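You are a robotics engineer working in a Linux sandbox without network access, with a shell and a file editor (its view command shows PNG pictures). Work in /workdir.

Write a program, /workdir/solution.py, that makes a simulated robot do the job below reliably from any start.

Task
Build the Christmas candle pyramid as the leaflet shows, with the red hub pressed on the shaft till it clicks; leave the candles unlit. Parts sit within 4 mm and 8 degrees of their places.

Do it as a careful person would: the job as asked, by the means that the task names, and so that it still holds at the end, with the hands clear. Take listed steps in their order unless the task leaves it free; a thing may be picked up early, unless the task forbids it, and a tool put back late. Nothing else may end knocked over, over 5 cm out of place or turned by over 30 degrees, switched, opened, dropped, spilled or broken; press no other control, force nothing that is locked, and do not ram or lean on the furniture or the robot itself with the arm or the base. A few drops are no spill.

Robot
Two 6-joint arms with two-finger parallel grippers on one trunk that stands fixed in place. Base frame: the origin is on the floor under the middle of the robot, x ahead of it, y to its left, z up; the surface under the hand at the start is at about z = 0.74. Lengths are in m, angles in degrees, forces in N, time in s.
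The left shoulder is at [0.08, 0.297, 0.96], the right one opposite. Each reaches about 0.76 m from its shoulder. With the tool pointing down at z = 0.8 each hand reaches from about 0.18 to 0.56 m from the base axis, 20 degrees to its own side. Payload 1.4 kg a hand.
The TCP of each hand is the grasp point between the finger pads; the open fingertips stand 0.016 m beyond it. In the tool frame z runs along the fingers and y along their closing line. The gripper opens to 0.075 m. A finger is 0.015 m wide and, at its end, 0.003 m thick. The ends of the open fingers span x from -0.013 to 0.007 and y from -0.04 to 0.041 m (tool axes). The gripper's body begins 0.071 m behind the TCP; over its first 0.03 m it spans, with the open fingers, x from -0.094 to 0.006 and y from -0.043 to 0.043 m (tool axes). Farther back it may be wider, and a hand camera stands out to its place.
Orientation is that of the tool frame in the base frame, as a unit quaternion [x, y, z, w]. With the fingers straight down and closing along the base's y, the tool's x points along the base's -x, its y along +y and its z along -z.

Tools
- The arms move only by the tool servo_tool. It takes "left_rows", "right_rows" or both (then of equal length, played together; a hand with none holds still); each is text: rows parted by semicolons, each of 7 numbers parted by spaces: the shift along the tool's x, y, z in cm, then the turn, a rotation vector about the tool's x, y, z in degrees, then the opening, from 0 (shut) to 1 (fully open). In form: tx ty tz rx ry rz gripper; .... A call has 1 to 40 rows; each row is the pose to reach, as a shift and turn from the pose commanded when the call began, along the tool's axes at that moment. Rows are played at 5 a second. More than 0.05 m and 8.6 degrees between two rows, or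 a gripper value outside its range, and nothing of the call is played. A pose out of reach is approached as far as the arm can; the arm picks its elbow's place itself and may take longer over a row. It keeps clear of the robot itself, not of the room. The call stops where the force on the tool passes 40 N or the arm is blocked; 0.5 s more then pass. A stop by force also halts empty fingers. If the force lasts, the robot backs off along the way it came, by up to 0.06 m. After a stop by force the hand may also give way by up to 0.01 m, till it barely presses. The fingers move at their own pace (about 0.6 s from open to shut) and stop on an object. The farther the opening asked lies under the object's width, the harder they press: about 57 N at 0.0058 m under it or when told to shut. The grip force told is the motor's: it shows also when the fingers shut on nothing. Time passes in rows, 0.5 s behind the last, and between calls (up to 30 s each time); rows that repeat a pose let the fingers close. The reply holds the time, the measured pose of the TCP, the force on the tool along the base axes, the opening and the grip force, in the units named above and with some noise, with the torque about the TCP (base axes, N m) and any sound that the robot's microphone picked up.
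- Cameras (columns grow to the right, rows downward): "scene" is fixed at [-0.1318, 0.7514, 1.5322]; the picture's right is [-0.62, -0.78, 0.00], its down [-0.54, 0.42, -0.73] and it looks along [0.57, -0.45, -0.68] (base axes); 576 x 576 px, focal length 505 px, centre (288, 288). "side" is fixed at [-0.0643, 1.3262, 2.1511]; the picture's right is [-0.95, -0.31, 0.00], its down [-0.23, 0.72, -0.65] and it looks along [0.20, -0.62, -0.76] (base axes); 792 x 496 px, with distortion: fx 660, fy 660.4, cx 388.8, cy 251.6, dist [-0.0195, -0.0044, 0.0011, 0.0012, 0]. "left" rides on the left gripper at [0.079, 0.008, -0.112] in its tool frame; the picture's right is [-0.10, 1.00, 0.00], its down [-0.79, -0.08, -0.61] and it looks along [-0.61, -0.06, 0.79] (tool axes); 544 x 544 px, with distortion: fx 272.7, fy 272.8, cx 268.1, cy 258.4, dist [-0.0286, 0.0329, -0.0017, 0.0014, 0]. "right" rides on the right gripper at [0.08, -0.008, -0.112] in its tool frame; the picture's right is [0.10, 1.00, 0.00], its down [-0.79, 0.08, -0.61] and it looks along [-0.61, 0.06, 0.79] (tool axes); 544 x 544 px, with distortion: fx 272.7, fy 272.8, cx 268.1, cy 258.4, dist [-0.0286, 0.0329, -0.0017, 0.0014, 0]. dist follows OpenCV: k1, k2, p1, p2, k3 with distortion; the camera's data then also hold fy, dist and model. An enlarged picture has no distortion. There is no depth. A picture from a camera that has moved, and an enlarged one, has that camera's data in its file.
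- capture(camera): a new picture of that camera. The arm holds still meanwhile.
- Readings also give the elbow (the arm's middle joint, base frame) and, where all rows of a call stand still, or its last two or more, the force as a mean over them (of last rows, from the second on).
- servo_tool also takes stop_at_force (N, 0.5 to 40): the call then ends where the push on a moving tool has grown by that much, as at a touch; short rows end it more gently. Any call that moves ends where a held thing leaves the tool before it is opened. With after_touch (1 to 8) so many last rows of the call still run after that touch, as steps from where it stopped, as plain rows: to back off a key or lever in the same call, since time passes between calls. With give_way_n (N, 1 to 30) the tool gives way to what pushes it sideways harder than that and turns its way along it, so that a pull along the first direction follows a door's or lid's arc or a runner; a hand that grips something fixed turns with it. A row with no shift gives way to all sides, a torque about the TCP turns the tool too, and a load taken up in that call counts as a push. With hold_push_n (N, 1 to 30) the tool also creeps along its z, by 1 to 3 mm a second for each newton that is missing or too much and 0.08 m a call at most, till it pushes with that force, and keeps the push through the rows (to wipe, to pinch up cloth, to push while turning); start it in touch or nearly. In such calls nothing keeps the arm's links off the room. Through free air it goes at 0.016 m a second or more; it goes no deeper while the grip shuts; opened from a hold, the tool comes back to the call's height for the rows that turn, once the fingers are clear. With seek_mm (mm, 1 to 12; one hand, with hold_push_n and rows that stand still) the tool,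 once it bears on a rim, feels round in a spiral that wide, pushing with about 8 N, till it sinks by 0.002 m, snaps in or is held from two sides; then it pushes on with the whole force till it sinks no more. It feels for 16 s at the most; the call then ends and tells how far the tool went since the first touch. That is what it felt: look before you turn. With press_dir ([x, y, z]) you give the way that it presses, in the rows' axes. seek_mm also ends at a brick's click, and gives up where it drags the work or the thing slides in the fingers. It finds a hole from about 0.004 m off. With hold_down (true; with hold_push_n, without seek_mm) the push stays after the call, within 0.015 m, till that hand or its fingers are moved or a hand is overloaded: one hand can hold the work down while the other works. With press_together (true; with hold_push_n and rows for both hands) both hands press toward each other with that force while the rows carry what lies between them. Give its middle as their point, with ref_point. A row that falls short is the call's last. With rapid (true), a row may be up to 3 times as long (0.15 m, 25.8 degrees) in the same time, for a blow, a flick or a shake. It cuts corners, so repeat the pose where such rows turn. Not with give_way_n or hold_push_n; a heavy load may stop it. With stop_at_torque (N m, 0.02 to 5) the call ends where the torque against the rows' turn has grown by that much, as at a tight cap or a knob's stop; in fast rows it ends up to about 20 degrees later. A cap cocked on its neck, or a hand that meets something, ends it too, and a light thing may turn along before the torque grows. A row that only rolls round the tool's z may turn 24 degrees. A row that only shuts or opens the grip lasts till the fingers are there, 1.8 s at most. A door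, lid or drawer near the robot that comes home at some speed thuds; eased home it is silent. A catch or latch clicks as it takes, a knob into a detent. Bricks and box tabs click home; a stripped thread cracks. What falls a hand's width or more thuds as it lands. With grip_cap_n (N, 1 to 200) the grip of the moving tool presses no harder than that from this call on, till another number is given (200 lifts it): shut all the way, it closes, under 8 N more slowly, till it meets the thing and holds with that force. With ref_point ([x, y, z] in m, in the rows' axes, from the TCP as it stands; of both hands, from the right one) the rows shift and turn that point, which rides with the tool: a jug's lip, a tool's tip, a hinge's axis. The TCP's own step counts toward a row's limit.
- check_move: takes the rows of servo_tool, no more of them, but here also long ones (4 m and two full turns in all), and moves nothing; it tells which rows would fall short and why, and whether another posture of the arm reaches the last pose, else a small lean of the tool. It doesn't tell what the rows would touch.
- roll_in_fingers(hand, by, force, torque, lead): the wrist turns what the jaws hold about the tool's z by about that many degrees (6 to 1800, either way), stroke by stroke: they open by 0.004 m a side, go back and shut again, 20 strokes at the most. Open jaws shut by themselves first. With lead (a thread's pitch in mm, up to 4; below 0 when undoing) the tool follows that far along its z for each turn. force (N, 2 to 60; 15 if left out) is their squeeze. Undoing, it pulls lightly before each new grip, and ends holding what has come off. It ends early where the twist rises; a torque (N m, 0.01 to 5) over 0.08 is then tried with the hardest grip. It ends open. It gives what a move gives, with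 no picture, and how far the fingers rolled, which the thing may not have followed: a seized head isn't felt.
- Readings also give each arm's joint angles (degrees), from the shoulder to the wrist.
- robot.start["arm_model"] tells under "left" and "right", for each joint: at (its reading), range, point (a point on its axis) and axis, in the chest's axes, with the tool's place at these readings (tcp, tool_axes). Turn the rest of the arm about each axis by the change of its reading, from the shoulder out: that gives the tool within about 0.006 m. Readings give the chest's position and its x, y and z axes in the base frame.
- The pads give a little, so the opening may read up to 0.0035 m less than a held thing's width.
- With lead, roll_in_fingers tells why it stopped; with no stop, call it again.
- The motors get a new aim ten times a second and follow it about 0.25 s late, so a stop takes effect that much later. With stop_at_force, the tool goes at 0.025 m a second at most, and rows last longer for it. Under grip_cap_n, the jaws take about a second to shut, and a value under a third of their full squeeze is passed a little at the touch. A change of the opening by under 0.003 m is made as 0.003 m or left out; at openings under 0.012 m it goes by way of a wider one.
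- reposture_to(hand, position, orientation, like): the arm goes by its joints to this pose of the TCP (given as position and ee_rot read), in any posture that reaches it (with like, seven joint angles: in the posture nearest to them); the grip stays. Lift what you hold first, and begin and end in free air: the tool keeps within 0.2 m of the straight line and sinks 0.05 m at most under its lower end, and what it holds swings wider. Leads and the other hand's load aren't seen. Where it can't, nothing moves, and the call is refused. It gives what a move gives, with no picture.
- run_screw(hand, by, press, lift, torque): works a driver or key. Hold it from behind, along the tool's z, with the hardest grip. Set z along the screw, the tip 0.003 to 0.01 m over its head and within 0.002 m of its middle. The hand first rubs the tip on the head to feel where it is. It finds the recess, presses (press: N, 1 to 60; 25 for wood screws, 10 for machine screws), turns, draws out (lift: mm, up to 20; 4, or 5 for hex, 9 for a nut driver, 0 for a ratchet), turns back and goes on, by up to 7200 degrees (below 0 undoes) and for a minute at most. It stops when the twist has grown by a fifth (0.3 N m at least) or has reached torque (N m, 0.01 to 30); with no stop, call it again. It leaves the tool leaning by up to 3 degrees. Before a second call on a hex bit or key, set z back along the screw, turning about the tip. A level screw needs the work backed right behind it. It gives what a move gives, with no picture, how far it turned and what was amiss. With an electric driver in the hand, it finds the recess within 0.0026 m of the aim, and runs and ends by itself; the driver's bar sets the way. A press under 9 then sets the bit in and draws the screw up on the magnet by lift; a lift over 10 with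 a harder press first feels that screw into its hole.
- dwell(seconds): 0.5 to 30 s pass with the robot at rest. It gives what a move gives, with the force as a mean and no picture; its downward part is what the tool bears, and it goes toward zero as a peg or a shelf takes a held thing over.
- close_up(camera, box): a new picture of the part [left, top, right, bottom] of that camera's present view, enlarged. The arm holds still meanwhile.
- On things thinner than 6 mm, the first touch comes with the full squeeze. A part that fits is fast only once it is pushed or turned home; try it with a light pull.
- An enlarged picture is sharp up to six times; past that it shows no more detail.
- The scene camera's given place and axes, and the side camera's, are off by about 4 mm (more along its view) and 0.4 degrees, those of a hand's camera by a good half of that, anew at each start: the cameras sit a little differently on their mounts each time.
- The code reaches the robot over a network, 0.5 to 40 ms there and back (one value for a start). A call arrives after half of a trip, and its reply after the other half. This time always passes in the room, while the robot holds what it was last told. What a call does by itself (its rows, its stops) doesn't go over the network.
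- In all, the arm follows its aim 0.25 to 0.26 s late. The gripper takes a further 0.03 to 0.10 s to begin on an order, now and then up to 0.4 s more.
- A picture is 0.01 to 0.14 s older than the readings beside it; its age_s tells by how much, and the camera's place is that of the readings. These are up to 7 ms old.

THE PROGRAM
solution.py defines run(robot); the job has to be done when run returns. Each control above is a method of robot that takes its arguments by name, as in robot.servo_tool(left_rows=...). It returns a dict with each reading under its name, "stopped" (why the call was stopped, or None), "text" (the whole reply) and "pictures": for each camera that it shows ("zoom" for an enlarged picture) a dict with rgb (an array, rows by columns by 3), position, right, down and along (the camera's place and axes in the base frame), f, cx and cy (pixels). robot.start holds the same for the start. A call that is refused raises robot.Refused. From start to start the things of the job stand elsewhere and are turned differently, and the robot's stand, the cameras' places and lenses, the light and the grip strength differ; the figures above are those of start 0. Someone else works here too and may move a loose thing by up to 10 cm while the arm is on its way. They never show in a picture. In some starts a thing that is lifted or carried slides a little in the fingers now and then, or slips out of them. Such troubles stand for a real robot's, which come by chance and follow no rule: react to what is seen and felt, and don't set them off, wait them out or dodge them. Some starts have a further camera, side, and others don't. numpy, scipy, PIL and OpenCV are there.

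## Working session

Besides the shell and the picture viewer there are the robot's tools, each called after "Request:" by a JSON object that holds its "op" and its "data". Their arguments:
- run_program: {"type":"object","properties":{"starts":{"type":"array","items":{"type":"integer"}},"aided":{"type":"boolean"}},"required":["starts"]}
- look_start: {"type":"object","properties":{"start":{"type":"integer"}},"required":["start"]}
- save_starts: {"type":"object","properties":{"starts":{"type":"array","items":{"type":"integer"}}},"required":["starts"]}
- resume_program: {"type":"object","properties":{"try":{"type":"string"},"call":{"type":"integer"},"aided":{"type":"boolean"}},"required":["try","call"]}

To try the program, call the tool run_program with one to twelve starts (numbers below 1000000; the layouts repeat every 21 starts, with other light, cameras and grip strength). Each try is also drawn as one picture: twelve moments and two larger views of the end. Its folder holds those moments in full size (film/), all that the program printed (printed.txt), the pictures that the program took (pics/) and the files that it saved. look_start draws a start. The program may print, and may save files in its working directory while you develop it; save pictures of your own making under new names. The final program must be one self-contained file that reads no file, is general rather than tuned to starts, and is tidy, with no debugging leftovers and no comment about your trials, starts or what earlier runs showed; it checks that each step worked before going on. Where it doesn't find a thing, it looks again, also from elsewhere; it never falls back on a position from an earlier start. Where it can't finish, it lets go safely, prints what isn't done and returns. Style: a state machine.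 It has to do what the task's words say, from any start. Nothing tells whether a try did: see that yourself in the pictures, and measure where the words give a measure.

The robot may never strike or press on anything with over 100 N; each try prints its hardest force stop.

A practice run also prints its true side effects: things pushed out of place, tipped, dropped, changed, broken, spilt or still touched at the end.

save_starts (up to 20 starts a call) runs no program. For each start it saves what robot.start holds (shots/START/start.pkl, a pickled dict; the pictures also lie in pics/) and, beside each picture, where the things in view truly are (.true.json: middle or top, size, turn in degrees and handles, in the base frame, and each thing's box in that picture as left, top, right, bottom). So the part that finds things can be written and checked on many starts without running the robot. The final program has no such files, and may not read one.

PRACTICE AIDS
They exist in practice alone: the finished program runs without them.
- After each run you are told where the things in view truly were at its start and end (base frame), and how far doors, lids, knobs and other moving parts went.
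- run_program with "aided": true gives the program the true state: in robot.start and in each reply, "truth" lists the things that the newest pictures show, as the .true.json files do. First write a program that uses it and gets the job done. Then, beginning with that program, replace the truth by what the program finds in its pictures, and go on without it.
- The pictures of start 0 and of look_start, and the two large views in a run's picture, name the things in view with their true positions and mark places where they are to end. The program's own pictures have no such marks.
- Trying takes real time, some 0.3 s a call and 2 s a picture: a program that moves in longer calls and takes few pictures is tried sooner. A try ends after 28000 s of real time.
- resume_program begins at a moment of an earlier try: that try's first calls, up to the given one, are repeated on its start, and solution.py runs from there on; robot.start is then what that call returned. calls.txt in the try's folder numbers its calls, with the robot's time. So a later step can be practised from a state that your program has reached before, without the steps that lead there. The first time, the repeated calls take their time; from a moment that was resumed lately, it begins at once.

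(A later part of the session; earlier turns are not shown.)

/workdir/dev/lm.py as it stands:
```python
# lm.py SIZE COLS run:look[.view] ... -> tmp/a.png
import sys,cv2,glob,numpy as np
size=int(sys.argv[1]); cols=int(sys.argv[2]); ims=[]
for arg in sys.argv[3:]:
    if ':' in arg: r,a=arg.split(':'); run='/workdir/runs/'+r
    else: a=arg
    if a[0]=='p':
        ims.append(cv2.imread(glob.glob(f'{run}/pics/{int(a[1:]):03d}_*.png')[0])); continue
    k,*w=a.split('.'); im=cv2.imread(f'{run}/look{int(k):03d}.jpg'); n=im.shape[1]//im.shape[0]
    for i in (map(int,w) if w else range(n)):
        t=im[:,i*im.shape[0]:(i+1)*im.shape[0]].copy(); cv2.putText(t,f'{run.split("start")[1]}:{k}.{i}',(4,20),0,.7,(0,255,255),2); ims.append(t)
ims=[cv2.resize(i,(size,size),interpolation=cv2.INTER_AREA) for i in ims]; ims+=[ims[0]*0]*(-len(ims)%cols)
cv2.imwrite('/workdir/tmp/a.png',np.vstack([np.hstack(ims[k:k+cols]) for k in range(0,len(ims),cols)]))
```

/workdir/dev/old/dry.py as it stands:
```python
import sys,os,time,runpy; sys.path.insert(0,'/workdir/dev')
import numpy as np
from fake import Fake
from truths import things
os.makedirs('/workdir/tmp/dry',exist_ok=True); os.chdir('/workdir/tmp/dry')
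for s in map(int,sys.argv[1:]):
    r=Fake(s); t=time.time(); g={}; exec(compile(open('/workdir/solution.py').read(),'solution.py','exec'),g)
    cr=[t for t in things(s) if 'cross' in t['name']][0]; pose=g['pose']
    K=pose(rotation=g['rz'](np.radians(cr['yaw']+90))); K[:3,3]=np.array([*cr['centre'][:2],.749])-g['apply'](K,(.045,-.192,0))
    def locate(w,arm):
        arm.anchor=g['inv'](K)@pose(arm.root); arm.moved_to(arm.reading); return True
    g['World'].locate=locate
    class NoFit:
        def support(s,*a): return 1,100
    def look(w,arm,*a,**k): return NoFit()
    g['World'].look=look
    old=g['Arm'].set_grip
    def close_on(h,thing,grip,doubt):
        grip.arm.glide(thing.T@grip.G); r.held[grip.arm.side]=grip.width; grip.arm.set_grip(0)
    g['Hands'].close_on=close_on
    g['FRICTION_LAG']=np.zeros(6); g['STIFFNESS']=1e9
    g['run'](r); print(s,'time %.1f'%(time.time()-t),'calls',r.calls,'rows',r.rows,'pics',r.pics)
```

```bash
cd /workdir && for s in 48 56; do echo "--- $s"; grep -B11 "^!! trouble Lost('the paddle" runs/034_start$s/dev.txt | grep -v "hover\|base  \|lag\|turntable" | cut -c1-130 | head -${N:-48}; done
```

```text
--- 48
   at [-0.44 -0.19 12.62] [-0.06 -0.83 -0.21] short [ 0.9  -0.8   3.65] [-6.88  3.44 -0.48]
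     look 202 tray 0.74/472 | l   0.7  -0.4  -0.9  -0.1   0.0  -0.0 m3 | r   0.0   0.0   0.2  -0.0  -0.0   0.0 m0
       paddle    0.14/56    0.3  -0.2  -0.1   0.1   0.5  -2.8 | sd   0.5   0.7   0.5   0.8   1.0   0.9
       hub       0.86/522   0.1   0.1   0.2  -0.1   0.3  -0.1 | sd   0.5   0.7   0.3   0.5   0.5   2.5
     look 203 WIDE tray 0.73/473 | l   0.7  -0.5  -0.7  -0.1  -0.0   0.0 m2 | r   0.0   0.0   0.2  -0.0  -0.0   0.0 m0
       paddle    0.06/85   -1.1   0.6   0.2   5.9  -3.7   6.7 | sd   1.1   1.9   0.9   1.3   1.6   1.0
       hub       0.86/522   0.9   0.3   0.4  -0.2   0.6  -0.1 | sd   1.6   1.7   0.8   0.9   0.8   9.9
!! trouble Lost('the paddle is not where it was') 
--
     look 223 tray 0.98/42 | l  -0.2   0.2  -0.4  -0.0   0.1   0.1 m0
       paddle    0.94/18    0.0  -0.0  -0.0  -0.1   0.1  -0.1 | sd   1.5   0.7   0.7   0.8   0.5   1.3
       hub       0.93/281   0.0   0.1   0.1   0.1  -0.1   0.0 | sd   1.3   1.2   0.5   0.6   0.6   2.4
     look 224 WIDE tray 0.98/42 | l  -0.2   0.1  -0.4  -0.0   0.1   0.1 m0
       paddle    0.11/37    0.8   0.4   0.3   1.1   4.3 -14.0 | sd   2.2   1.2   1.1   1.0   0.8   1.7
       hub       0.93/278   0.0   0.0   0.1   0.0  -0.2   0.0 | sd   2.5   2.5   0.9   1.3   1.5  10.2
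!! trouble Lost('the paddle is not where it was') 
--
     look 275 tray 0.84/492 | l  -1.4  -0.8  -0.5  -0.2   0.0   0.2 m5
       paddle    0.85/314  -0.9   0.9  -1.3   1.6   2.2  -0.3 | sd   0.7   0.5   1.0   0.5   0.8   0.2
     look 276 tray 0.83/407 | l  -0.6  -1.5  -0.4  -0.2  -0.1  -0.0 m6
       paddle    0.86/321  -0.5   0.1  -0.1   0.2   0.2   0.2 | sd   0.6   0.5   0.8   0.4   0.6   0.2
   grasp miss [-1.14  0.69  2.35] [-1.73 -1.59  1.69]
     look 277 tray 0.79/408 | l  -0.7  -0.4  -0.3  -0.1   0.0   0.0 m3
       paddle    0.83/325  -0.2  -0.1   0.0   0.1   0.1  -0.0 | sd   0.5   0.4   0.7   0.3   0.5   0.2
   grasp miss [0.35 0.16 1.03] [-0.71 -0.09  0.79]
   width 9.0 31.0
!! trouble Lost('the paddle is not where it was') 
--
   eyes 2 [array([ 0.16, -0.18, -0.97]), array([ 0.42,  0.83, -0.36])] 0.2748190298729383
     look 315 tray 0.82/500 | l   0.7  -0.6   0.4  -0.1  -0.2  -0.0 m3 | r   4.7  -0.9  -0.7  -0.3  -0.4  -0.5 m28
       paddle    0.14/450  -0.3   1.9   9.3  -0.8  -3.4   0.1 | sd   1.1   0.6   0.8   1.5   0.6   0.4
       hub       0.52/254  -0.7  -0.5   0.0   0.3   0.0   1.2 | sd   0.6   0.7   0.3   0.8   0.8   4.3
     look 316 WIDE tray 0.77/553 | l   0.7  -0.6   0.4  -0.1  -0.2  -0.0 m3 | r   4.6  -0.6  -0.7  -0.4  -0.4  -0.5 m30
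       paddle    0.32/448  -4.7   9.4  10.6  -6.4  -7.5   6.7 | sd   0.8   0.4   0.6   1.0   0.3   0.6
       hub       0.48/322  -1.3  -1.3  -0.0   0.2   0.6  -4.7 | sd   0.8   1.3   0.6   1.1   0.9   5.2
!! trouble Lost('the paddle is not where it was') 
--
   at [-2.42 -0.06  1.7 ] [-2.14  4.76 -7.  ] short [-3.22 -1.85 -5.8 ] [-3.48 -0.47  7.36]
     look 390 tray 0.78/418 | l   1.2  -0.3   2.1   0.2  -0.4  -0.1 m3 | r  -0.0  -0.0  -0.0  -0.0   0.0  -0.0 m0
       paddle    0.34/288   0.5  -0.5  -0.3   0.0   0.5  -0.6 | sd   0.4   0.3   0.6   0.7   0.5   0.4
       hub       0.63/263  -0.1   0.3  -0.0  -0.2   0.1   0.4 | sd   0.5   0.7   0.3   0.5   0.5   2.9
     look 391 WIDE tray 0.88/412 | l   0.9  -0.2   2.1   0.2  -0.4  -0.1 m3 | r   0.0  -0.1  -0.1  -0.0   0.0  -0.0 m0
       paddle    0.44/332   5.9  -1.8  -5.5   2.9  12.0  -0.5 | sd   0.4   0.4   0.6   1.0   0.5   0.5
       hub       0.74/257   0.5   0.3  -0.1  -0.2   0.2   2.9 | sd   1.1   1.9   0.8   1.1   0.8  10.3
!! trouble Lost('the paddle is not where it was') 
--
     look 413 tray 0.80/298 | r   0.1  -0.1   0.1  -0.0  -0.0  -0.0 m1
       paddle    0.91/228   0.0  -0.1   0.0   0.0  -0.0   0.0 | sd   0.3   0.4   0.2   0.2   0.2   0.2
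--- 56
     look 210 tray 0.83/48 | l   0.3   0.1  -0.4   0.1   0.0   0.0 m1
       paddle    0.37/182  -0.3  -0.1   0.4   0.5  -0.2  -0.2 | sd   0.4   0.2   1.1   0.9   0.6   0.3
       hub       0.86/400  -0.0   0.0  -0.0   0.1   0.1   0.0 | sd   0.8   0.8   0.3   0.5   0.5   2.6
     look 211 WIDE tray 0.83/48 | l   0.3   0.4  -0.4   0.1   0.0   0.1 m1
       paddle    0.51/179  -1.1  -0.4   2.5   2.0  -1.3  -0.4 | sd   0.6   0.2   1.8   1.4   0.8   0.5
       hub       0.87/399  -0.0   0.0  -0.0   0.3   0.2   0.0 | sd   2.2   2.2   0.8   1.2   1.7  10.3
!! trouble Lost('the paddle is not where it was') 
--
   at [0.29 1.67 7.45] [-0.79  1.25 -1.74] short [ 0.06 -0.1   3.89] [-0.59  1.   -0.91]
     look 298 tray 0.40/10 | l   0.2  -0.0   0.5  -0.0  -0.1   0.0 m0
       paddle    0.60/5    -0.0   0.1  -0.1  -0.1   0.1   0.1 | sd   4.2   1.5   5.4   2.5   0.9   2.9
       hub       0.82/374  -0.1  -0.1  -0.2   0.2  -0.3   0.0 | sd   2.3   2.3   0.8   1.4   1.4   7.7
     look 299 WIDE tray 0.40/10 | l   0.3  -0.0   0.4  -0.0  -0.1   0.0 m0
       paddle    0.60/5    -0.1  -0.0  -0.2  -0.0   0.2  -0.0 | sd   6.0   4.2   9.1   5.4   4.5   5.9
       hub       0.82/374  -0.0  -0.1  -0.2   0.2  -0.3   0.0 | sd   3.1   3.1   1.1   2.5   2.5  12.7
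!! trouble Lost('the paddle is not where it was') 
--
   at [-0.87  0.18  4.46] [ 0.04 -0.45 -0.03] short [ 0.03 -0.89 -0.04] [ 1.9  -1.29  0.13]
     look 304 tray 0.00/11 | l  -0.6  -0.0   0.1   0.0   0.1  -0.0 m0
       paddle    0.70/10    0.0  -0.0  -0.0   0.0   0.0  -0.0 | sd   0.9   0.5   1.6   0.8   0.7   0.9
       hub       0.83/376  -0.4  -0.1  -0.2   0.0  -0.4  -0.2 | sd   1.7   1.8   0.5   0.7   0.7   3.9
     look 305 WIDE tray 0.00/11 | l  -0.4  -0.0  -0.2   0.0   0.1  -0.0 m0
       paddle    0.60/10   -0.1  -0.0  -0.1   0.0   0.1  -0.1 | sd   4.5   3.5   7.4   4.7   4.4   4.8
       hub       0.83/376  -0.1  -0.0  -0.4  -0.1  -0.4  -0.2 | sd   2.8   2.8   1.0   2.2   2.2  10.8
!! trouble Lost('the paddle is not where it was') 
--
   at [-0.42 -0.06  0.94] [0.1  0.09 0.14] short [-0.82  0.56 -0.58] [-6.39  2.58 -0.8 ]
     look 310 tray 0.00/0 | l  -0.0  -0.0   0.2  -0.0  -0.0  -0.0 m0
       paddle    0.50/6    -0.6   0.0   0.8  -0.0  -1.9   0.0 | sd   1.0   0.5   1.6   0.8   0.7   0.9
       hub       0.81/375  -0.1  -0.1  -0.0  -0.0  -0.1  -0.0 | sd   1.4   1.4   0.5   0.6   0.6   2.8
     look 311 WIDE tray 0.00/0 | l   0.0  -0.0   0.1  -0.0  -0.0   0.0 m0
       paddle    0.67/12   -0.9   0.8   0.4  -1.1  -1.7   1.4 | sd   4.6   3.4   7.4   4.6   4.4   4.5
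       hub       0.82/376  -0.0  -0.0  -0.1  -0.1  -0.1  -0.0 | sd   2.5   2.5   0.9   2.1   2.1  10.5
!! trouble Lost('the paddle is not where it was') 
--
   at [-1.04  0.25  4.08] [ 0.   -0.23  0.04] short [-0.54 -0.34  0.86] [-3.28  0.7  -1.25]
     look 316 tray 0.00/11 | l   0.2  -0.1   1.0  -0.0  -0.1   0.0 m1
       paddle    0.50/10   -0.1   0.0  -0.0  -0.0   0.0  -0.0 | sd   0.9   0.5   1.6   0.8   0.7   0.9
       hub       0.83/376  -0.1  -0.1  -0.1   0.0  -0.1  -0.1 | sd   1.2   1.2   0.4   0.5   0.5   2.4
     look 317 WIDE tray 0.00/11 | l  -0.1  -0.0   0.3   0.0   0.0  -0.0 m0
       paddle    0.60/10   -0.1   0.3  -0.1  -0.4   0.1   0.5 | sd   4.5   3.5   7.4   4.7   4.4   4.7
       hub       0.84/376   0.0  -0.0  -0.5  -0.1  -0.2  -0.1 | sd   2.4   2.4   0.9   2.1   2.1  10.4
!! trouble Lost('the paddle is not where it was') 
```

```bash
cd /workdir && rm -f tmp/a.png; python3 dev/lm.py 480 4 034_start48:202 315 034_start56:209 210 296 298 && ls tmp/a.png; grep -n "eyes 1" runs/034_*/dev.txt | cut -c1-120
```

```text
tmp/a.png
runs/034_start43/dev.txt:1273:   eyes 1 [array([ 0.75, -0.31, -0.58])] 0.17439585675620817
runs/034_start45/dev.txt:1388:   eyes 1 [array([ 0.8 ,  0.15, -0.57])] 0.12991140116755379
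runs/034_start45/dev.txt:1480:   eyes 1 [array([ 0.8 ,  0.17, -0.57])] 0.13109198712961084
runs/034_start47/dev.txt:1970:   eyes 1 [array([ 0.87,  0.12, -0.47])] 0.1266684669888348
runs/034_start56/dev.txt:1044:   eyes 1 [array([ 0.84, -0.39, -0.37])] 0.1216041456515312
runs/034_start56/dev.txt:1076:   eyes 1 [array([ 0.87, -0.37, -0.31])] 0.12481546815581358
runs/034_start56/dev.txt:1310:   eyes 1 [array([ 0.87, -0.38, -0.31])] 0.12478984645030933
runs/034_start56/dev.txt:1527:   eyes 1 [array([ 0.87,  0.09, -0.48])] 0.11792970006542132
runs/034_start56/dev.txt:1571:   eyes 1 [array([ 0.88,  0.05, -0.48])] 0.12014898017593277
runs/034_start56/dev.txt:1610:   eyes 1 [array([ 0.88,  0.06, -0.46])] 0.11909636700609975
runs/034_start56/dev.txt:1650:   eyes 1 [array([ 0.87,  0.05, -0.49])] 0.12135245807944187
runs/034_start57/dev.txt:1489:   eyes 1 [array([ 0.8 ,  0.19, -0.56])] 0.1374292037049088
```

View /workdir/tmp/a.png

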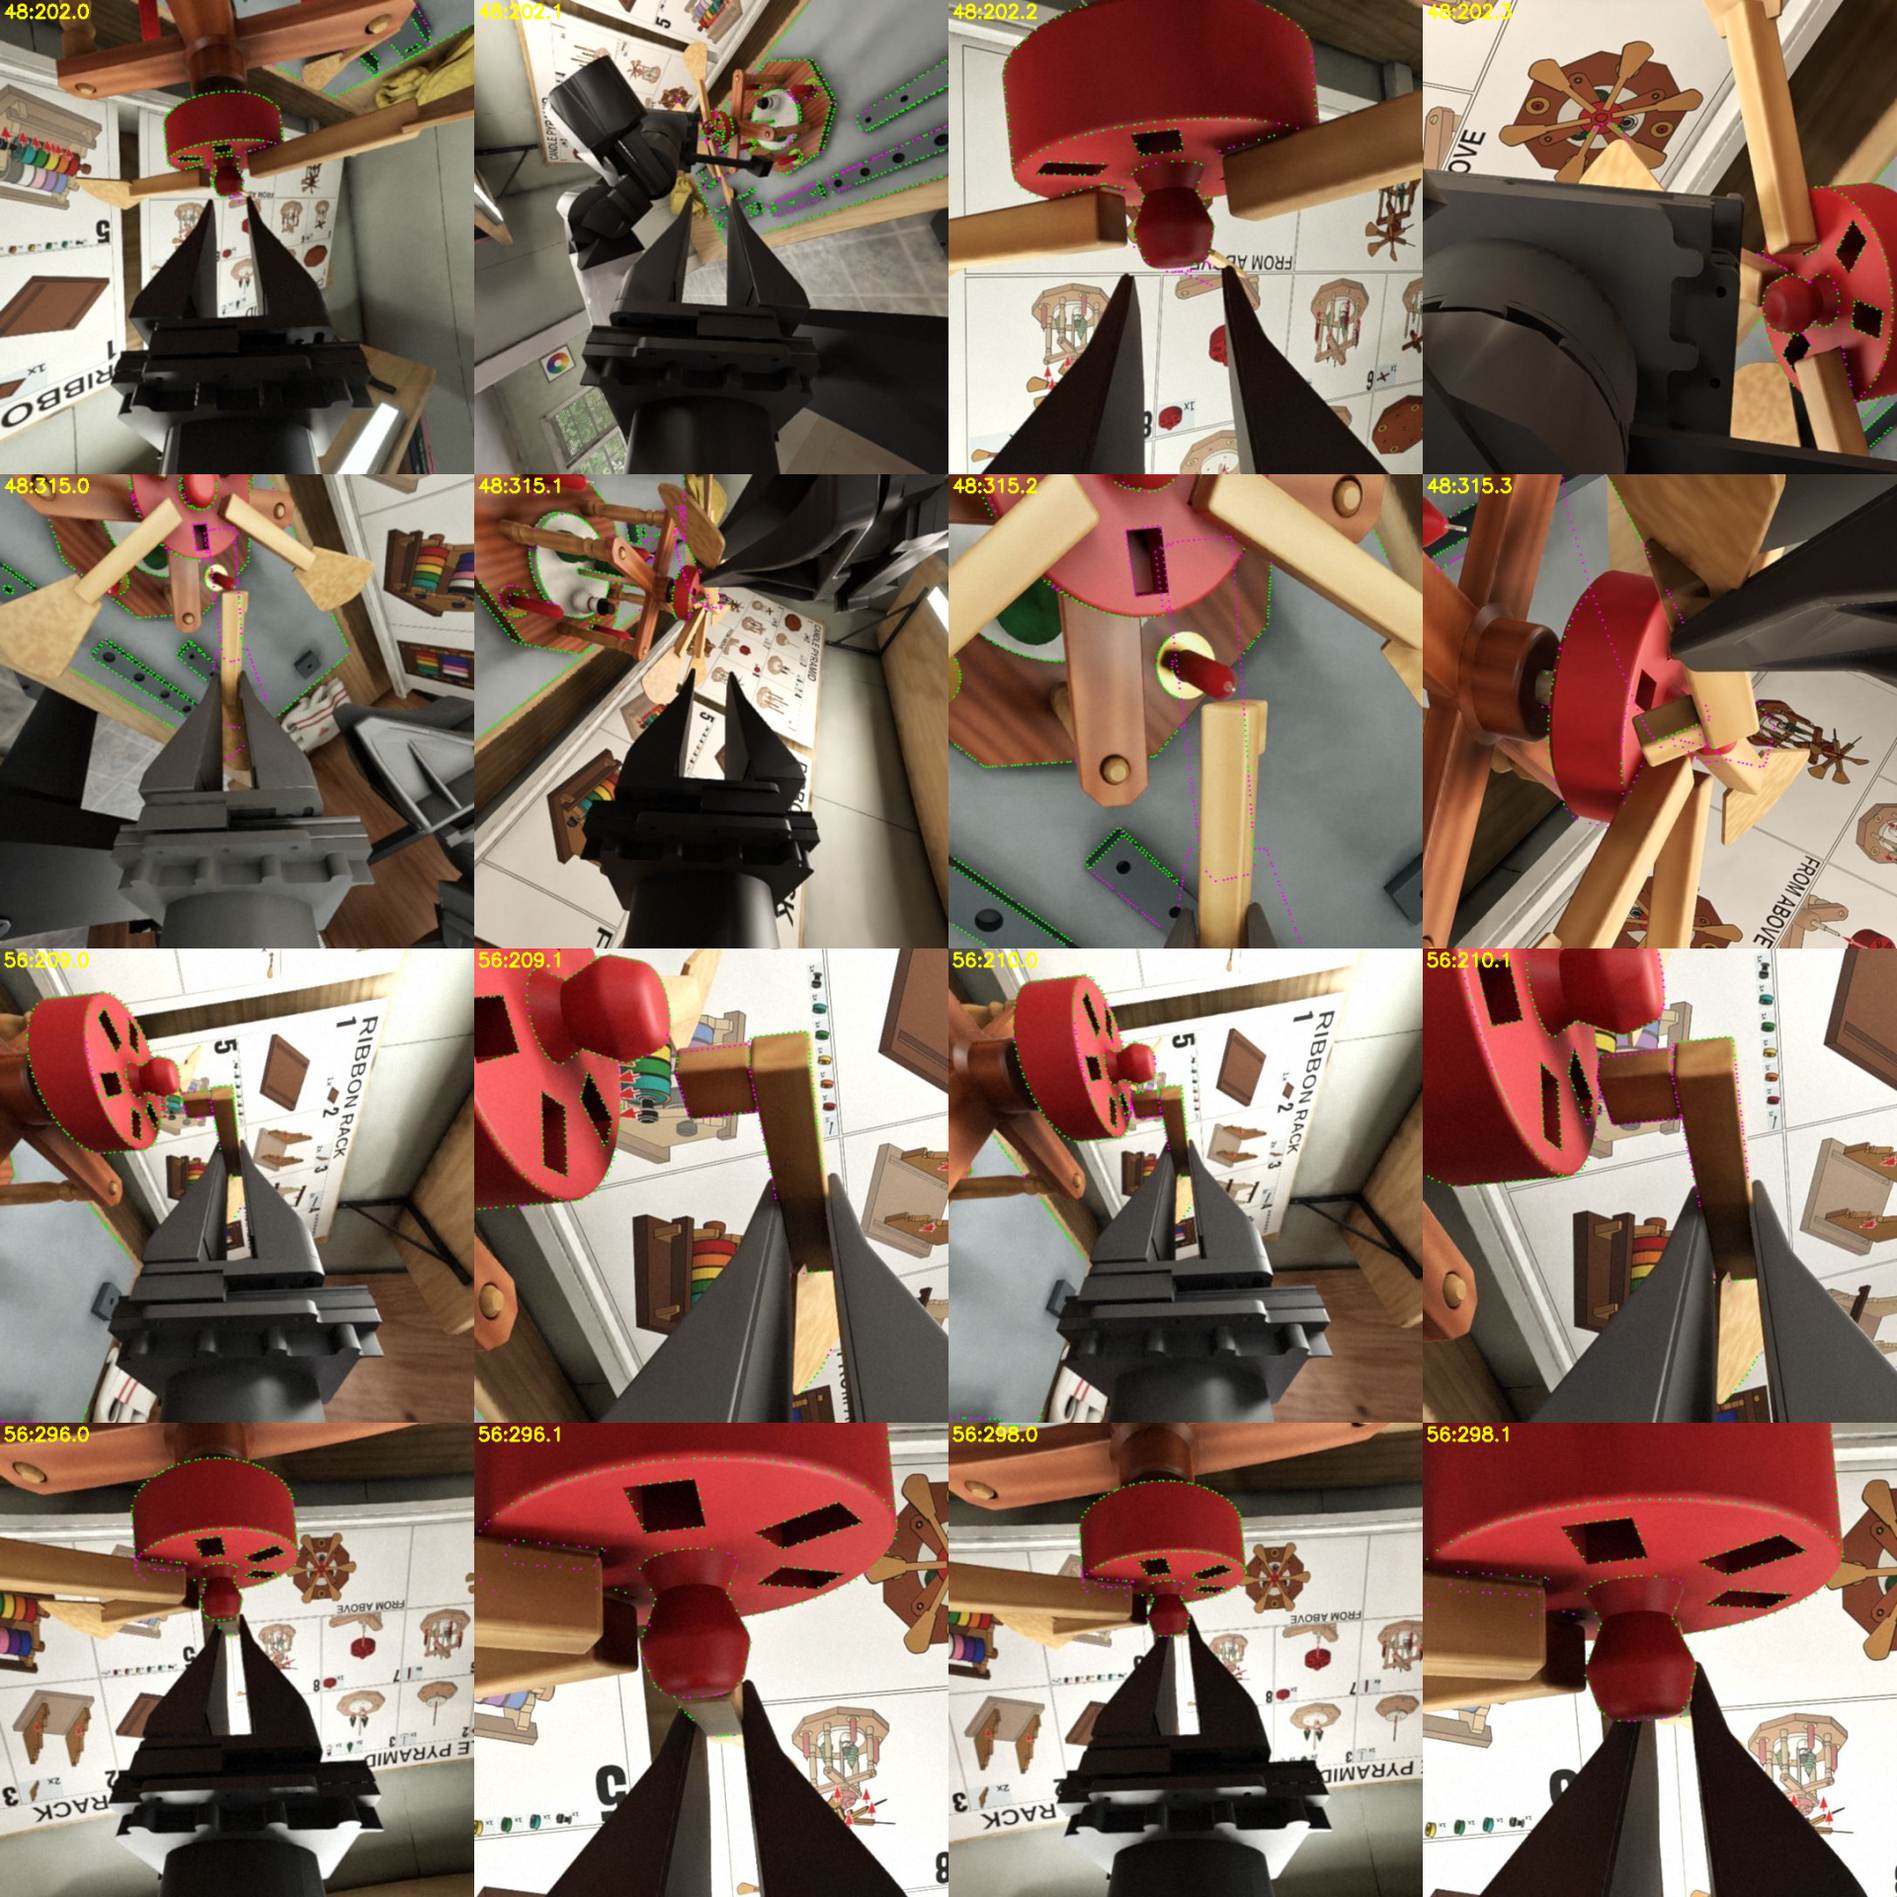

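```bash
cd /workdir && grep -A2 -E "width [0-9.]+ (31.0|43.4|43.39)" runs/034_*/dev.txt | grep -v "look" | cut -c1-150; awk '/look 27[5-9] /{p=1} /look 317 /{p=0} p' runs/034_start48/dev.txt | grep -v "hover\|base  \|lag\|turntable\|confirm\|tray" | cut -c1-140
```

```text
runs/034_start42/dev.txt:   width 0.0 31.0
runs/034_start42/dev.txt-!! trouble Lost('the paddle is not where it was') 
runs/034_start42/dev.txt-== recover call 865 cpu 136
--
runs/034_start42/dev.txt:   width 1.0 31.0
runs/034_start42/dev.txt-!! trouble Lost('the paddle is not where it was') 
runs/034_start42/dev.txt-== recover call 968 cpu 174
--
runs/034_start42/dev.txt:   width 27.3 31.0
runs/034_start42/dev.txt-   lifted [-0.26  0.3  -2.11]
--
runs/034_start45/dev.txt:   width 11.5 31.0
runs/034_start45/dev.txt-!! trouble Lost('the paddle is not where it was') 
runs/034_start45/dev.txt-== recover call 1226 cpu 150
--
runs/034_start48/dev.txt:   width 41.0 43.4
runs/034_start48/dev.txt-   lifted [ 0.03 -0.7  -3.1 ]
--
runs/034_start48/dev.txt:   width 9.0 31.0
runs/034_start48/dev.txt-!! trouble Lost('the paddle is not where it was') 
runs/034_start48/dev.txt-== recover call 1123 cpu 166
--
runs/034_start48/dev.txt:   width 29.3 31.0
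runs/034_start48/dev.txt-   lifted [ 1.83  0.69 -2.78]
--
runs/034_start48/dev.txt:   width 0.0 31.0
runs/034_start48/dev.txt-!! trouble Lost('the paddle is not where it was') 
runs/034_start48/dev.txt-== recover call 1542 cpu 246
--
runs/034_start48/dev.txt:   width 41.0 43.4
runs/034_start48/dev.txt-!! trouble Stopped('stopped in row 3 (right hand): the held thing left the tool; the commanded pose is now the measured one')
runs/034_start48/dev.txt-== recover call 1607 cpu 254
--
runs/034_start48/dev.txt:   width 41.0 43.4
runs/034_start48/dev.txt-   lifted [-0.3 -0.6 -2.6]
       paddle    0.85/314  -0.9   0.9  -1.3   1.6   2.2  -0.3 | sd   0.7   0.5   1.0   0.5   0.8   0.2
       paddle    0.86/321  -0.5   0.1  -0.1   0.2   0.2   0.2 | sd   0.6   0.5   0.8   0.4   0.6   0.2
   grasp miss [-1.14  0.69  2.35] [-1.73 -1.59  1.69]
       paddle    0.83/325  -0.2  -0.1   0.0   0.1   0.1  -0.0 | sd   0.5   0.4   0.7   0.3   0.5   0.2
   grasp miss [0.35 0.16 1.03] [-0.71 -0.09  0.79]
   width 9.0 31.0
!! trouble Lost('the paddle is not where it was') 
== recover call 1123 cpu 166
== survey call 1125 cpu 166
   rotor 0.70 -0.7162779789119316
       snowman   0.64/201  -0.2   0.2  -0.0  -0.8   0.5   1.6 | sd   0.4   1.0   0.4   0.7   0.6   7.2
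   facing 26.4 0.5 yaw 73
   examined snowman True [ 0.23  0.   -0.14 -0.62 -0.41 -2.58]
       paddle    0.93/265  -4.0  -2.7   2.6   1.5  -0.4   4.7 | sd   0.6   0.6   1.0   0.8   0.8   1.2
       hub       0.84/158  -0.3   0.0  -0.3  -1.3   0.6  -0.7 | sd   1.1   1.1   0.8   0.8   0.8   3.1
   twin [6.04 4.09]
   examined paddle True [ 1.05 -0.27 -1.58  2.93 -3.26 -0.16]
   found paddle 0.85 [-265.48  267.04  -16.24] tilt 34 yaw 52
== choose call 1169 cpu 185
== plan call 1169 cpu 185
   route paddle 2.3 [('left', 21, array([75., -2., 23.])), ('right', 150, array([ 2.,  0., 16.])), ('left', 42, array([35.,  0., 19.]))] tur
== take call 1169 cpu 193
       paddle    0.84/308  -0.2   0.4  -0.7   0.5   0.8  -0.2 | sd   0.6   0.4   1.0   0.6   0.7   0.3
       paddle    0.82/313  -0.0   0.2  -0.3   0.2   0.1   0.0 | sd   0.5   0.3   0.8   0.5   0.6   0.2
   grasp near [-0.01 -0.78  1.6 ] [-2.72 -1.88  0.77]
       paddle    0.80/310   0.2   0.0  -0.2   0.1  -0.0   0.0 | sd   0.4   0.3   0.7   0.4   0.5   0.2
   grasp miss [-0.24 -1.8   1.61] [1.13 2.61 7.31]
       paddle    0.80/312   0.2   0.0  -0.1   0.0  -0.0  -0.0 | sd   0.4   0.3   0.6   0.4   0.4   0.2
   grasp miss [-0.25 -1.37  1.47] [-1.48  5.03  9.27]
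   width 29.3 31.0
   lifted [ 1.83  0.69 -2.78]
       paddle    0.23/240  -5.9   6.1   5.3  -1.1  -4.8   5.0 | sd   0.7   0.4   1.9   1.3   1.5   0.5
       paddle    0.46/217 -11.1   8.1   6.7  -6.0  -8.5   6.4 | sd   1.0   0.6   2.1   1.7   1.5   0.5
== plan call 1190 cpu 194
   route paddle 9.8 [] turn -90 0.4s
== steer call 1190 cpu 194
       paddle    0.86/149   0.9   0.6   1.1  -1.7   0.0   2.5 | sd   1.1   1.2   0.3   0.6   0.6   3.1
       hub       0.88/109   0.0   0.1   0.3   0.6  -0.2  -0.0 | sd   0.9   0.6   0.5   0.6   0.8   3.9
       paddle    0.90/160  -0.1   0.2   0.1   0.1   0.1   0.2 | sd   0.9   0.9   0.3   0.5   0.4   2.7
       hub       0.94/108  -0.1  -0.0  -0.1   0.1   0.1  -0.0 | sd   0.8   0.5   0.4   0.4   0.5   3.2
   grasp miss [0.09 1.65 0.73] [-6.96 -5.46 -0.81]
       paddle    0.91/166  -0.1   0.1   0.0  -0.0   0.0   0.0 | sd   0.8   0.8   0.2   0.4   0.4   2.4
       hub       0.93/113   0.0  -0.0   0.1   0.0  -0.0  -0.0 | sd   0.7   0.4   0.3   0.3   0.4   2.6
   grasp miss [ 0.44  1.55 -0.13] [-4.46 -5.14 -0.51]
   width 9.0 10.3
   steered -29.3981666741054 [-1.86 -0.07  0.  ] [-7.12 -9.96  1.79]
       paddle    0.83/164  -0.0  -0.0  -0.2  -0.5  -0.1  -0.3 | sd   1.1   1.1   0.3   0.6   0.6   3.5
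       hub       0.84/113  -0.1   0.2   0.0  -0.7  -0.4  -0.1 | sd   1.0   0.6   0.4   0.6   0.7   4.9
   moved [ 0.19 -0.01  0.51] [ -0.07   0.11 -29.3 ]
== steer call 1208 cpu 195
       paddle    0.88/155   0.2  -0.5   1.4   1.0   0.1  -0.8 | sd   1.3   1.0   0.3   0.5   0.5   3.1
       hub       0.80/152   0.5  -0.5  -0.2  -0.3  -0.2   1.2 | sd   0.7   0.4   0.4   0.5   0.6   4.8
       paddle    0.25/160   0.1   0.2  -0.0   0.1   0.1   0.3 | sd   1.2   0.9   0.3   0.5   0.5   2.9
       hub       0.42/112   0.0  -0.2   0.4   0.7  -0.6  -0.0 | sd   0.7   0.4   0.3   0.4   0.5   3.7
       paddle    0.85/179  -0.3  -0.1   0.5  -0.1   0.1  -0.4 | sd   1.3   2.0   0.4   0.6   0.8   6.5
       hub       0.91/119   0.5   0.2   0.4  -0.1   0.6   1.0 | sd   1.8   1.1   0.8   0.7   0.9  10.8
   grasp miss [ 0.22  6.75 -2.42] [-5.48 -2.84 -1.2 ]
       paddle    0.86/176   0.0  -0.0   0.1   0.1   0.1   0.0 | sd   1.0   1.9   0.2   0.4   0.5   5.9
       hub       0.89/119  -0.0  -0.0  -0.1  -0.1   0.0  -0.0 | sd   1.4   0.8   0.6   0.5   0.6   8.2
   grasp miss [ 0.23 -0.03 -0.4 ] [-4.98 -2.63 -2.5 ]
   width 9.0 10.3
   steered -60.4079557140336 [-1.34  0.76  0.  ] [ -7.23 -10.25  -0.72]
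       paddle    0.85/154   0.1  -0.1  -0.4   0.0  -0.8  -0.3 | sd   1.1   1.9   0.3   0.5   0.5   6.0
       hub       0.85/150  -0.3  -0.2  -0.2   0.5  -0.4   0.6 | sd   1.5   0.8   0.5   0.6   0.7   7.8
   moved [ 0.43 -0.03 -0.07] [ -0.44   0.14 -59.71]
== plan call 1226 cpu 197
   route paddle 11.2 [] turn -15 0.1s
== steer call 1226 cpu 197
       paddle    0.82/223  -0.3   0.0  -0.1  -1.6  -0.2   0.6 | sd   0.6   0.7   0.3   0.5   0.6   2.5
       hub       0.90/135   0.1  -0.3  -0.0  -0.4  -0.7  -1.5 | sd   0.5   0.5   0.4   0.6   0.5   6.2
       paddle    0.76/223  -0.3   0.2   0.0  -0.6   0.6  -0.1 | sd   0.6   0.6   0.2   0.4   0.5   2.2
       hub       0.68/117   0.4  -0.1  -0.2   0.3  -0.2  -0.1 | sd   0.4   0.5   0.3   0.5   0.4   4.6
   grasp miss [-1.2   1.83  0.44] [-3.39 -1.33  2.9 ]
       paddle    0.58/225  -0.2   0.1   0.0  -0.3   0.2  -0.2 | sd   0.6   0.6   0.2   0.4   0.4   2.1
       hub       0.87/114   0.1   0.0   0.1  -0.0  -0.1   0.2 | sd   0.4   0.5   0.2   0.4   0.3   3.5
       paddle    0.62/230  -1.2  -0.0  -0.0   0.1  -1.1  -4.4 | sd   1.4   1.7   0.4   0.8   0.9   5.1
       hub       0.39/110  -0.1   0.1   0.4  -0.6  -0.0   2.7 | sd   1.2   1.4   0.7   1.0   0.8  10.5
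   grasp miss [-0.49 -3.38 -0.56] [ 4.28  3.13 -2.49]
       paddle    0.66/226  -0.1   0.0   0.0  -0.1   0.1  -0.2 | sd   0.5   0.6   0.2   0.3   0.4   2.0
       hub       0.75/121   0.0   0.0   0.0  -0.1  -0.0   0.1 | sd   0.4   0.4   0.2   0.4   0.3   2.7
   grasp miss [ 0.   -2.07 -0.78] [ 1.19  1.71 -2.6 ]
       paddle    0.76/229  -0.1   0.0   0.0  -0.0   0.0  -0.1 | sd   0.5   0.5   0.2   0.3   0.4   1.8
       hub       0.43/117   0.0  -0.0  -0.0  -0.0  -0.0   0.1 | sd   0.4   0.4   0.2   0.4   0.3   2.2
   grasp miss [ 1.07  0.56 -0.09] [ 6.18  3.25 -1.89]
   width 10.0 10.3
   steered -15.168933352021154 [ 0.95 -0.63 -0.  ] [ 5.48  2.54 -0.09]
       paddle    0.61/220   0.0  -0.1  -0.0   0.5  -0.6  -1.1 | sd   0.8   0.9   0.3   0.6   0.7   3.2
       hub       0.88/128  -0.3  -0.4   0.2  -0.5   0.4   1.4 | sd   0.5   0.7   0.3   0.6   0.5   4.8
       paddle    0.59/220  -0.6  -0.4  -0.2   0.3  -0.7  -3.3 | sd   1.3   1.4   0.4   0.7   0.8   4.8
       hub       0.76/119  -0.3  -0.5   0.3  -0.7   0.4   2.8 | sd   0.8   1.1   0.6   0.8   0.6  10.0
   moved [-1.1   0.39 -0.05] [  0.07  -0.1  -14.66]
== plan call 1250 cpu 199
   route paddle 13.0 [] turn 0 0.0s
== put call 1250 cpu 199
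   put left lean 20 [ -3.78 -13.27 178.17] 13.0
   eyes 2 [array([ 0.16, -0.18, -0.97]), array([ 0.42,  0.83, -0.36])] 0.2748190298729383
       paddle    0.14/450  -0.3   1.9   9.3  -0.8  -3.4   0.1 | sd   1.1   0.6   0.8   1.5   0.6   0.4
       hub       0.52/254  -0.7  -0.5   0.0   0.3   0.0   1.2 | sd   0.6   0.7   0.3   0.8   0.8   4.3
       paddle    0.32/448  -4.7   9.4  10.6  -6.4  -7.5   6.7 | sd   0.8   0.4   0.6   1.0   0.3   0.6
       hub       0.48/322  -1.3  -1.3  -0.0   0.2   0.6  -4.7 | sd   0.8   1.3   0.6   1.1   0.9   5.2
!! trouble Lost('the paddle is not where it was') 
== recover call 1257 cpu 199
```

```bash
cd /workdir && awk '/== choose call 8[0-9][0-9]/{p=1} p' runs/034_start42/dev.txt | grep -v "^     \|confirm\|lag\|   at \|facing\|examined snow\|rotor" | cut -c1-170 | head -120; python3 dev/top.py s42 >/dev/null 2>&1; cat dev/top.py | head -20
```

```text
== choose call 803 cpu 115
== plan call 803 cpu 115
   route paddle 8.7 [('left', 36, array([34.,  0., 25.]))] turn -30 11.3s
== steer call 803 cpu 125
   stroke turntable hub left lean 24 at [ 0.95  5.41 16.22] -30 [0. 0. 0.] share 1.00 12.8
   grasp miss [-1.18  0.27  0.01] [ 2.97 -1.01  1.55]
   width 56.800000000000004 57.8
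   steered -29.958084064786117 [ 0.   -0.24  0.  ] [ 6.7  -1.12  5.12]
   moved [ 1.21 -1.23  0.24] [ -1.     0.27 -29.86]
== choose call 818 cpu 125
== plan call 818 cpu 125
   route paddle 10.3 [('left', 42, array([33.,  0., 25.]))] turn 0 0.9s
== take call 818 cpu 126
   grasp miss [-0.78 -0.06  1.79] [-3.03 -2.09  1.04]
   width 8.7 10.3
   lifted [-0.85  0.4  -2.52]
   twin [3.15 1.49]
== plan call 829 cpu 127
   route paddle 12.3 [] turn 0 0.0s
== put call 829 cpu 127
   put left lean 42 [ 23.94  14.82 177.99] 12.3
   eyes 2 [array([ 0.63,  0.5 , -0.59]), array([ 0.29,  0.72, -0.64])] 0.3455685734368089
   twin [4.   0.61]
   twin [4.51 1.19]
   final [-0.29 -0.43 -0.4   1.57 -1.78 -0.67] at [19.49  0.13  7.41]
== verify call 855 cpu 128
== choose call 855 cpu 128
== plan call 855 cpu 128
   route paddle 9.0 [('left', 144, array([71.,  2., 12.])), ('right', 60, array([22.,  0., 25.]))] turn 0 7.4s
== take call 855 cpu 135
   grasp miss [1.02 1.35 2.08] [-6.73 -3.79  1.07]
   width 0.0 31.0
!! trouble Lost('the paddle is not where it was') 
== recover call 865 cpu 136
== survey call 867 cpu 136
   found paddle 0.86 [ -3.31 314.53  22.07] tilt 17 yaw -0
== choose call 904 cpu 155
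== plan call 904 cpu 155
   route paddle 8.2 [('left', 36, array([34.,  0., 25.]))] turn -60 8.5s
== steer call 904 cpu 162
   stroke turntable hub left lean 48 at [-3.57  6.19 13.53] -60 [0. 0. 0.] share 1.00 10.6
   grasp miss [-0.61 -0.27  1.65] [-4.1   1.31  0.03]
   width 57.0 57.8
   steered -59.712090536048656 [-0.63  0.65 -0.  ] [-6.41 -1.79  0.18]
   moved [0.89 0.22 0.31] [ -0.22  -0.01 -59.39]
== choose call 918 cpu 163
== plan call 918 cpu 163
   route paddle 9.8 [('left', 42, array([33.,  0., 25.]))] turn 0 0.8s
== take call 918 cpu 164
   grasp miss [0.9  0.56 2.21] [-5.84 -2.49  1.79]
   grasp miss [0.77 1.3  1.07] [-5.41 -2.39  0.5 ]
   width 9.0 10.3
   lifted [ 0.24  0.4  -1.9 ]
   twin [4.28 1.75]
== plan call 932 cpu 164
   route paddle 12.3 [] turn 0 0.0s
== put call 932 cpu 164
   put left lean 42 [ 23.91  13.82 178.45] 12.3
   eyes 2 [array([ 0.64,  0.51, -0.58]), array([ 0.28,  0.72, -0.64])] 0.3461644552587669
   twin [ 1.7 -0. ]
   twin [4.74 1.27]
   final [-0.32 -0.21 -0.79  1.75 -1.67 -0.99] at [ 9.72 16.75  7.79]
== verify call 958 cpu 166
== choose call 958 cpu 166
== plan call 958 cpu 166
   route paddle 3.1 [('left', 41, array([74., -4., 22.])), ('right', 90, array([36.,  1., 18.]))] turn 0 8.8s
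== take call 958 cpu 174
   grasp miss [-0.28  1.35  0.53] [-5.63 -4.4   1.19]
   width 1.0 31.0
!! trouble Lost('the paddle is not where it was') 
== recover call 968 cpu 174
== survey call 970 cpu 174
   found paddle 0.70 [-218.79  369.91   -6.24] tilt 83 yaw -5
== choose call 1007 cpu 189
== plan call 1007 cpu 189
   route paddle 2.7 [('left', 30, array([75., -3., 23.])), ('right', 90, array([36.,  1., 18.]))] turn 0 20.0s
== take call 1007 cpu 205
   grasp near [-0.47 -0.72 -0.4 ] [-0.9  -1.1  -0.12]
   grasp miss [ 0.32 -0.7   0.87] [-4.61 -1.39  0.51]
   width 27.3 31.0
   lifted [-0.26  0.3  -2.11]
   twin [ 2.46 -0.28]
== plan call 1023 cpu 206
   route paddle 9.7 [] turn 60 0.1s
== steer call 1023 cpu 206
   stroke turntable paddle right lean 90 at [43.  -2.9 18.3] 60 [0. 0. 0.] share 1.00 6.3
   grasp miss [-0.79  1.74  1.16] [-2.22 -0.8   2.38]
   grasp miss [-1.26 -0.49  0.46] [-1.84 -4.41  2.86]
   width 10.1 10.3
   steered 60.261719767579386 [-1.2   1.51 -0.  ] [-3.93 -3.1   2.65]
   moved [-0.62  0.55  0.36] [ 0.34 -0.38 59.45]
== plan call 1041 cpu 207
   route paddle 11.6 [] turn 0 0.0s
== put call 1041 cpu 207
   put left lean 33 [ -5.91  -7.23 177.54] 11.6
   eyes 2 [array([ 0.32,  0.01, -0.95]), array([-0.21,  0.95, -0.24])] 0.2722146529364141
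!! trouble Lost('the paddle is not where it was') 
== recover call 1048 cpu 208
   regain 0.64 [-12.95  -9.52   8.73 -10.12   8.22  -3.  ]
== plan call 1055 cpu 210
   route paddle 11.3 [] turn 0 0.0s
== put call 1055 cpu 210
   put left lean 44 [ -5.91  -7.23 177.54] 11.3
   eyes 2 [array([ 0.4 ,  0.13, -0.91]), array([ 0.16,  0.98, -0.15])] 0.272140950061801
   twin [-2.6  -4.66]
!! trouble Lost('the paddle is not where it was') 
== recover call 1081 cpu 213
== survey call 1082 cpu 213
   examined paddle False [ 2.99 -0.28  4.07 -1.54 -0.05  0.09]
   found paddle 0.50 [137.27 133.91  22.71] tilt 79 yaw -89
== choose call 1137 cpu 236
== plan call 1137 cpu 236
   route paddle 0.0 [('left', 101, array([46., -6., 17.])), ('right', 48, array([ 7.,  0., 25.])), ('left', 60, array([35.,  0., 25.]))] turn 0 11.6s
== take call 1137 cpu 246
   grasp near [ 1.36 -1.49  1.01] [0.33 0.3  3.51]
   grasp miss [ 3.24 -3.64  0.73] [-1.16 -0.    3.28]
   grasp miss [ 2.73 -3.68  0.27] [1.48 1.7  1.13]
   grasp miss [ 2.58 -3.7   0.37] [ 2.01  1.5  -0.26]
   grasp miss [ 2.6  -3.7   0.26] [ 1.54  0.2  -2.07]
   grasp miss [ 2.23 -3.63  0.58] [2.09 3.1  0.34]
from dry import *
def top(w,low=(-.28,.05),high=(.15,.45),s=1500,hands=False):
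    H_,W_=int((high[0]-low[0])*s),int((high[1]-low[1])*s); im=np.full((H_,W_,3),255,np.uint8)
    P=[];C=[]
    for t in [w.tray]+w.things+(w.hands() if hands else []):
        p=apply(t.T,t.shape.skin); k=np.clip((p[:,2:]+.01)/.05,0,1)
        c=vec(220,220,220)*(1-k*.8) if t is w.tray else vec(0,0,200)+0*k if t not in w.things else vec(255,200,0)*(1-k)+vec(200,0,0)*k
        P.append(p);C.append(c)
    P,C=np.vstack(P),np.vstack(C)
    for i in np.argsort(P[:,2]): cv2.circle(im,(int((high[1]-P[i,1])*s),int((high[0]-P[i,0])*s)),3,tuple(map(int,C[i])),-1)
    return im
if __name__=='__main__':
    ims=[]
    for k in sys.argv[1:]:
        w=(job_at(surveyed(int(k[1:])),43) if k[0]=='s' else at_end(int(k))).world; im=top(w,s=900); cv2.putText(im,k,(5,20),0,.7,(0,0,0),2); ims.append(im)
    save('../tmp/a.png',grid(ims,4))
```

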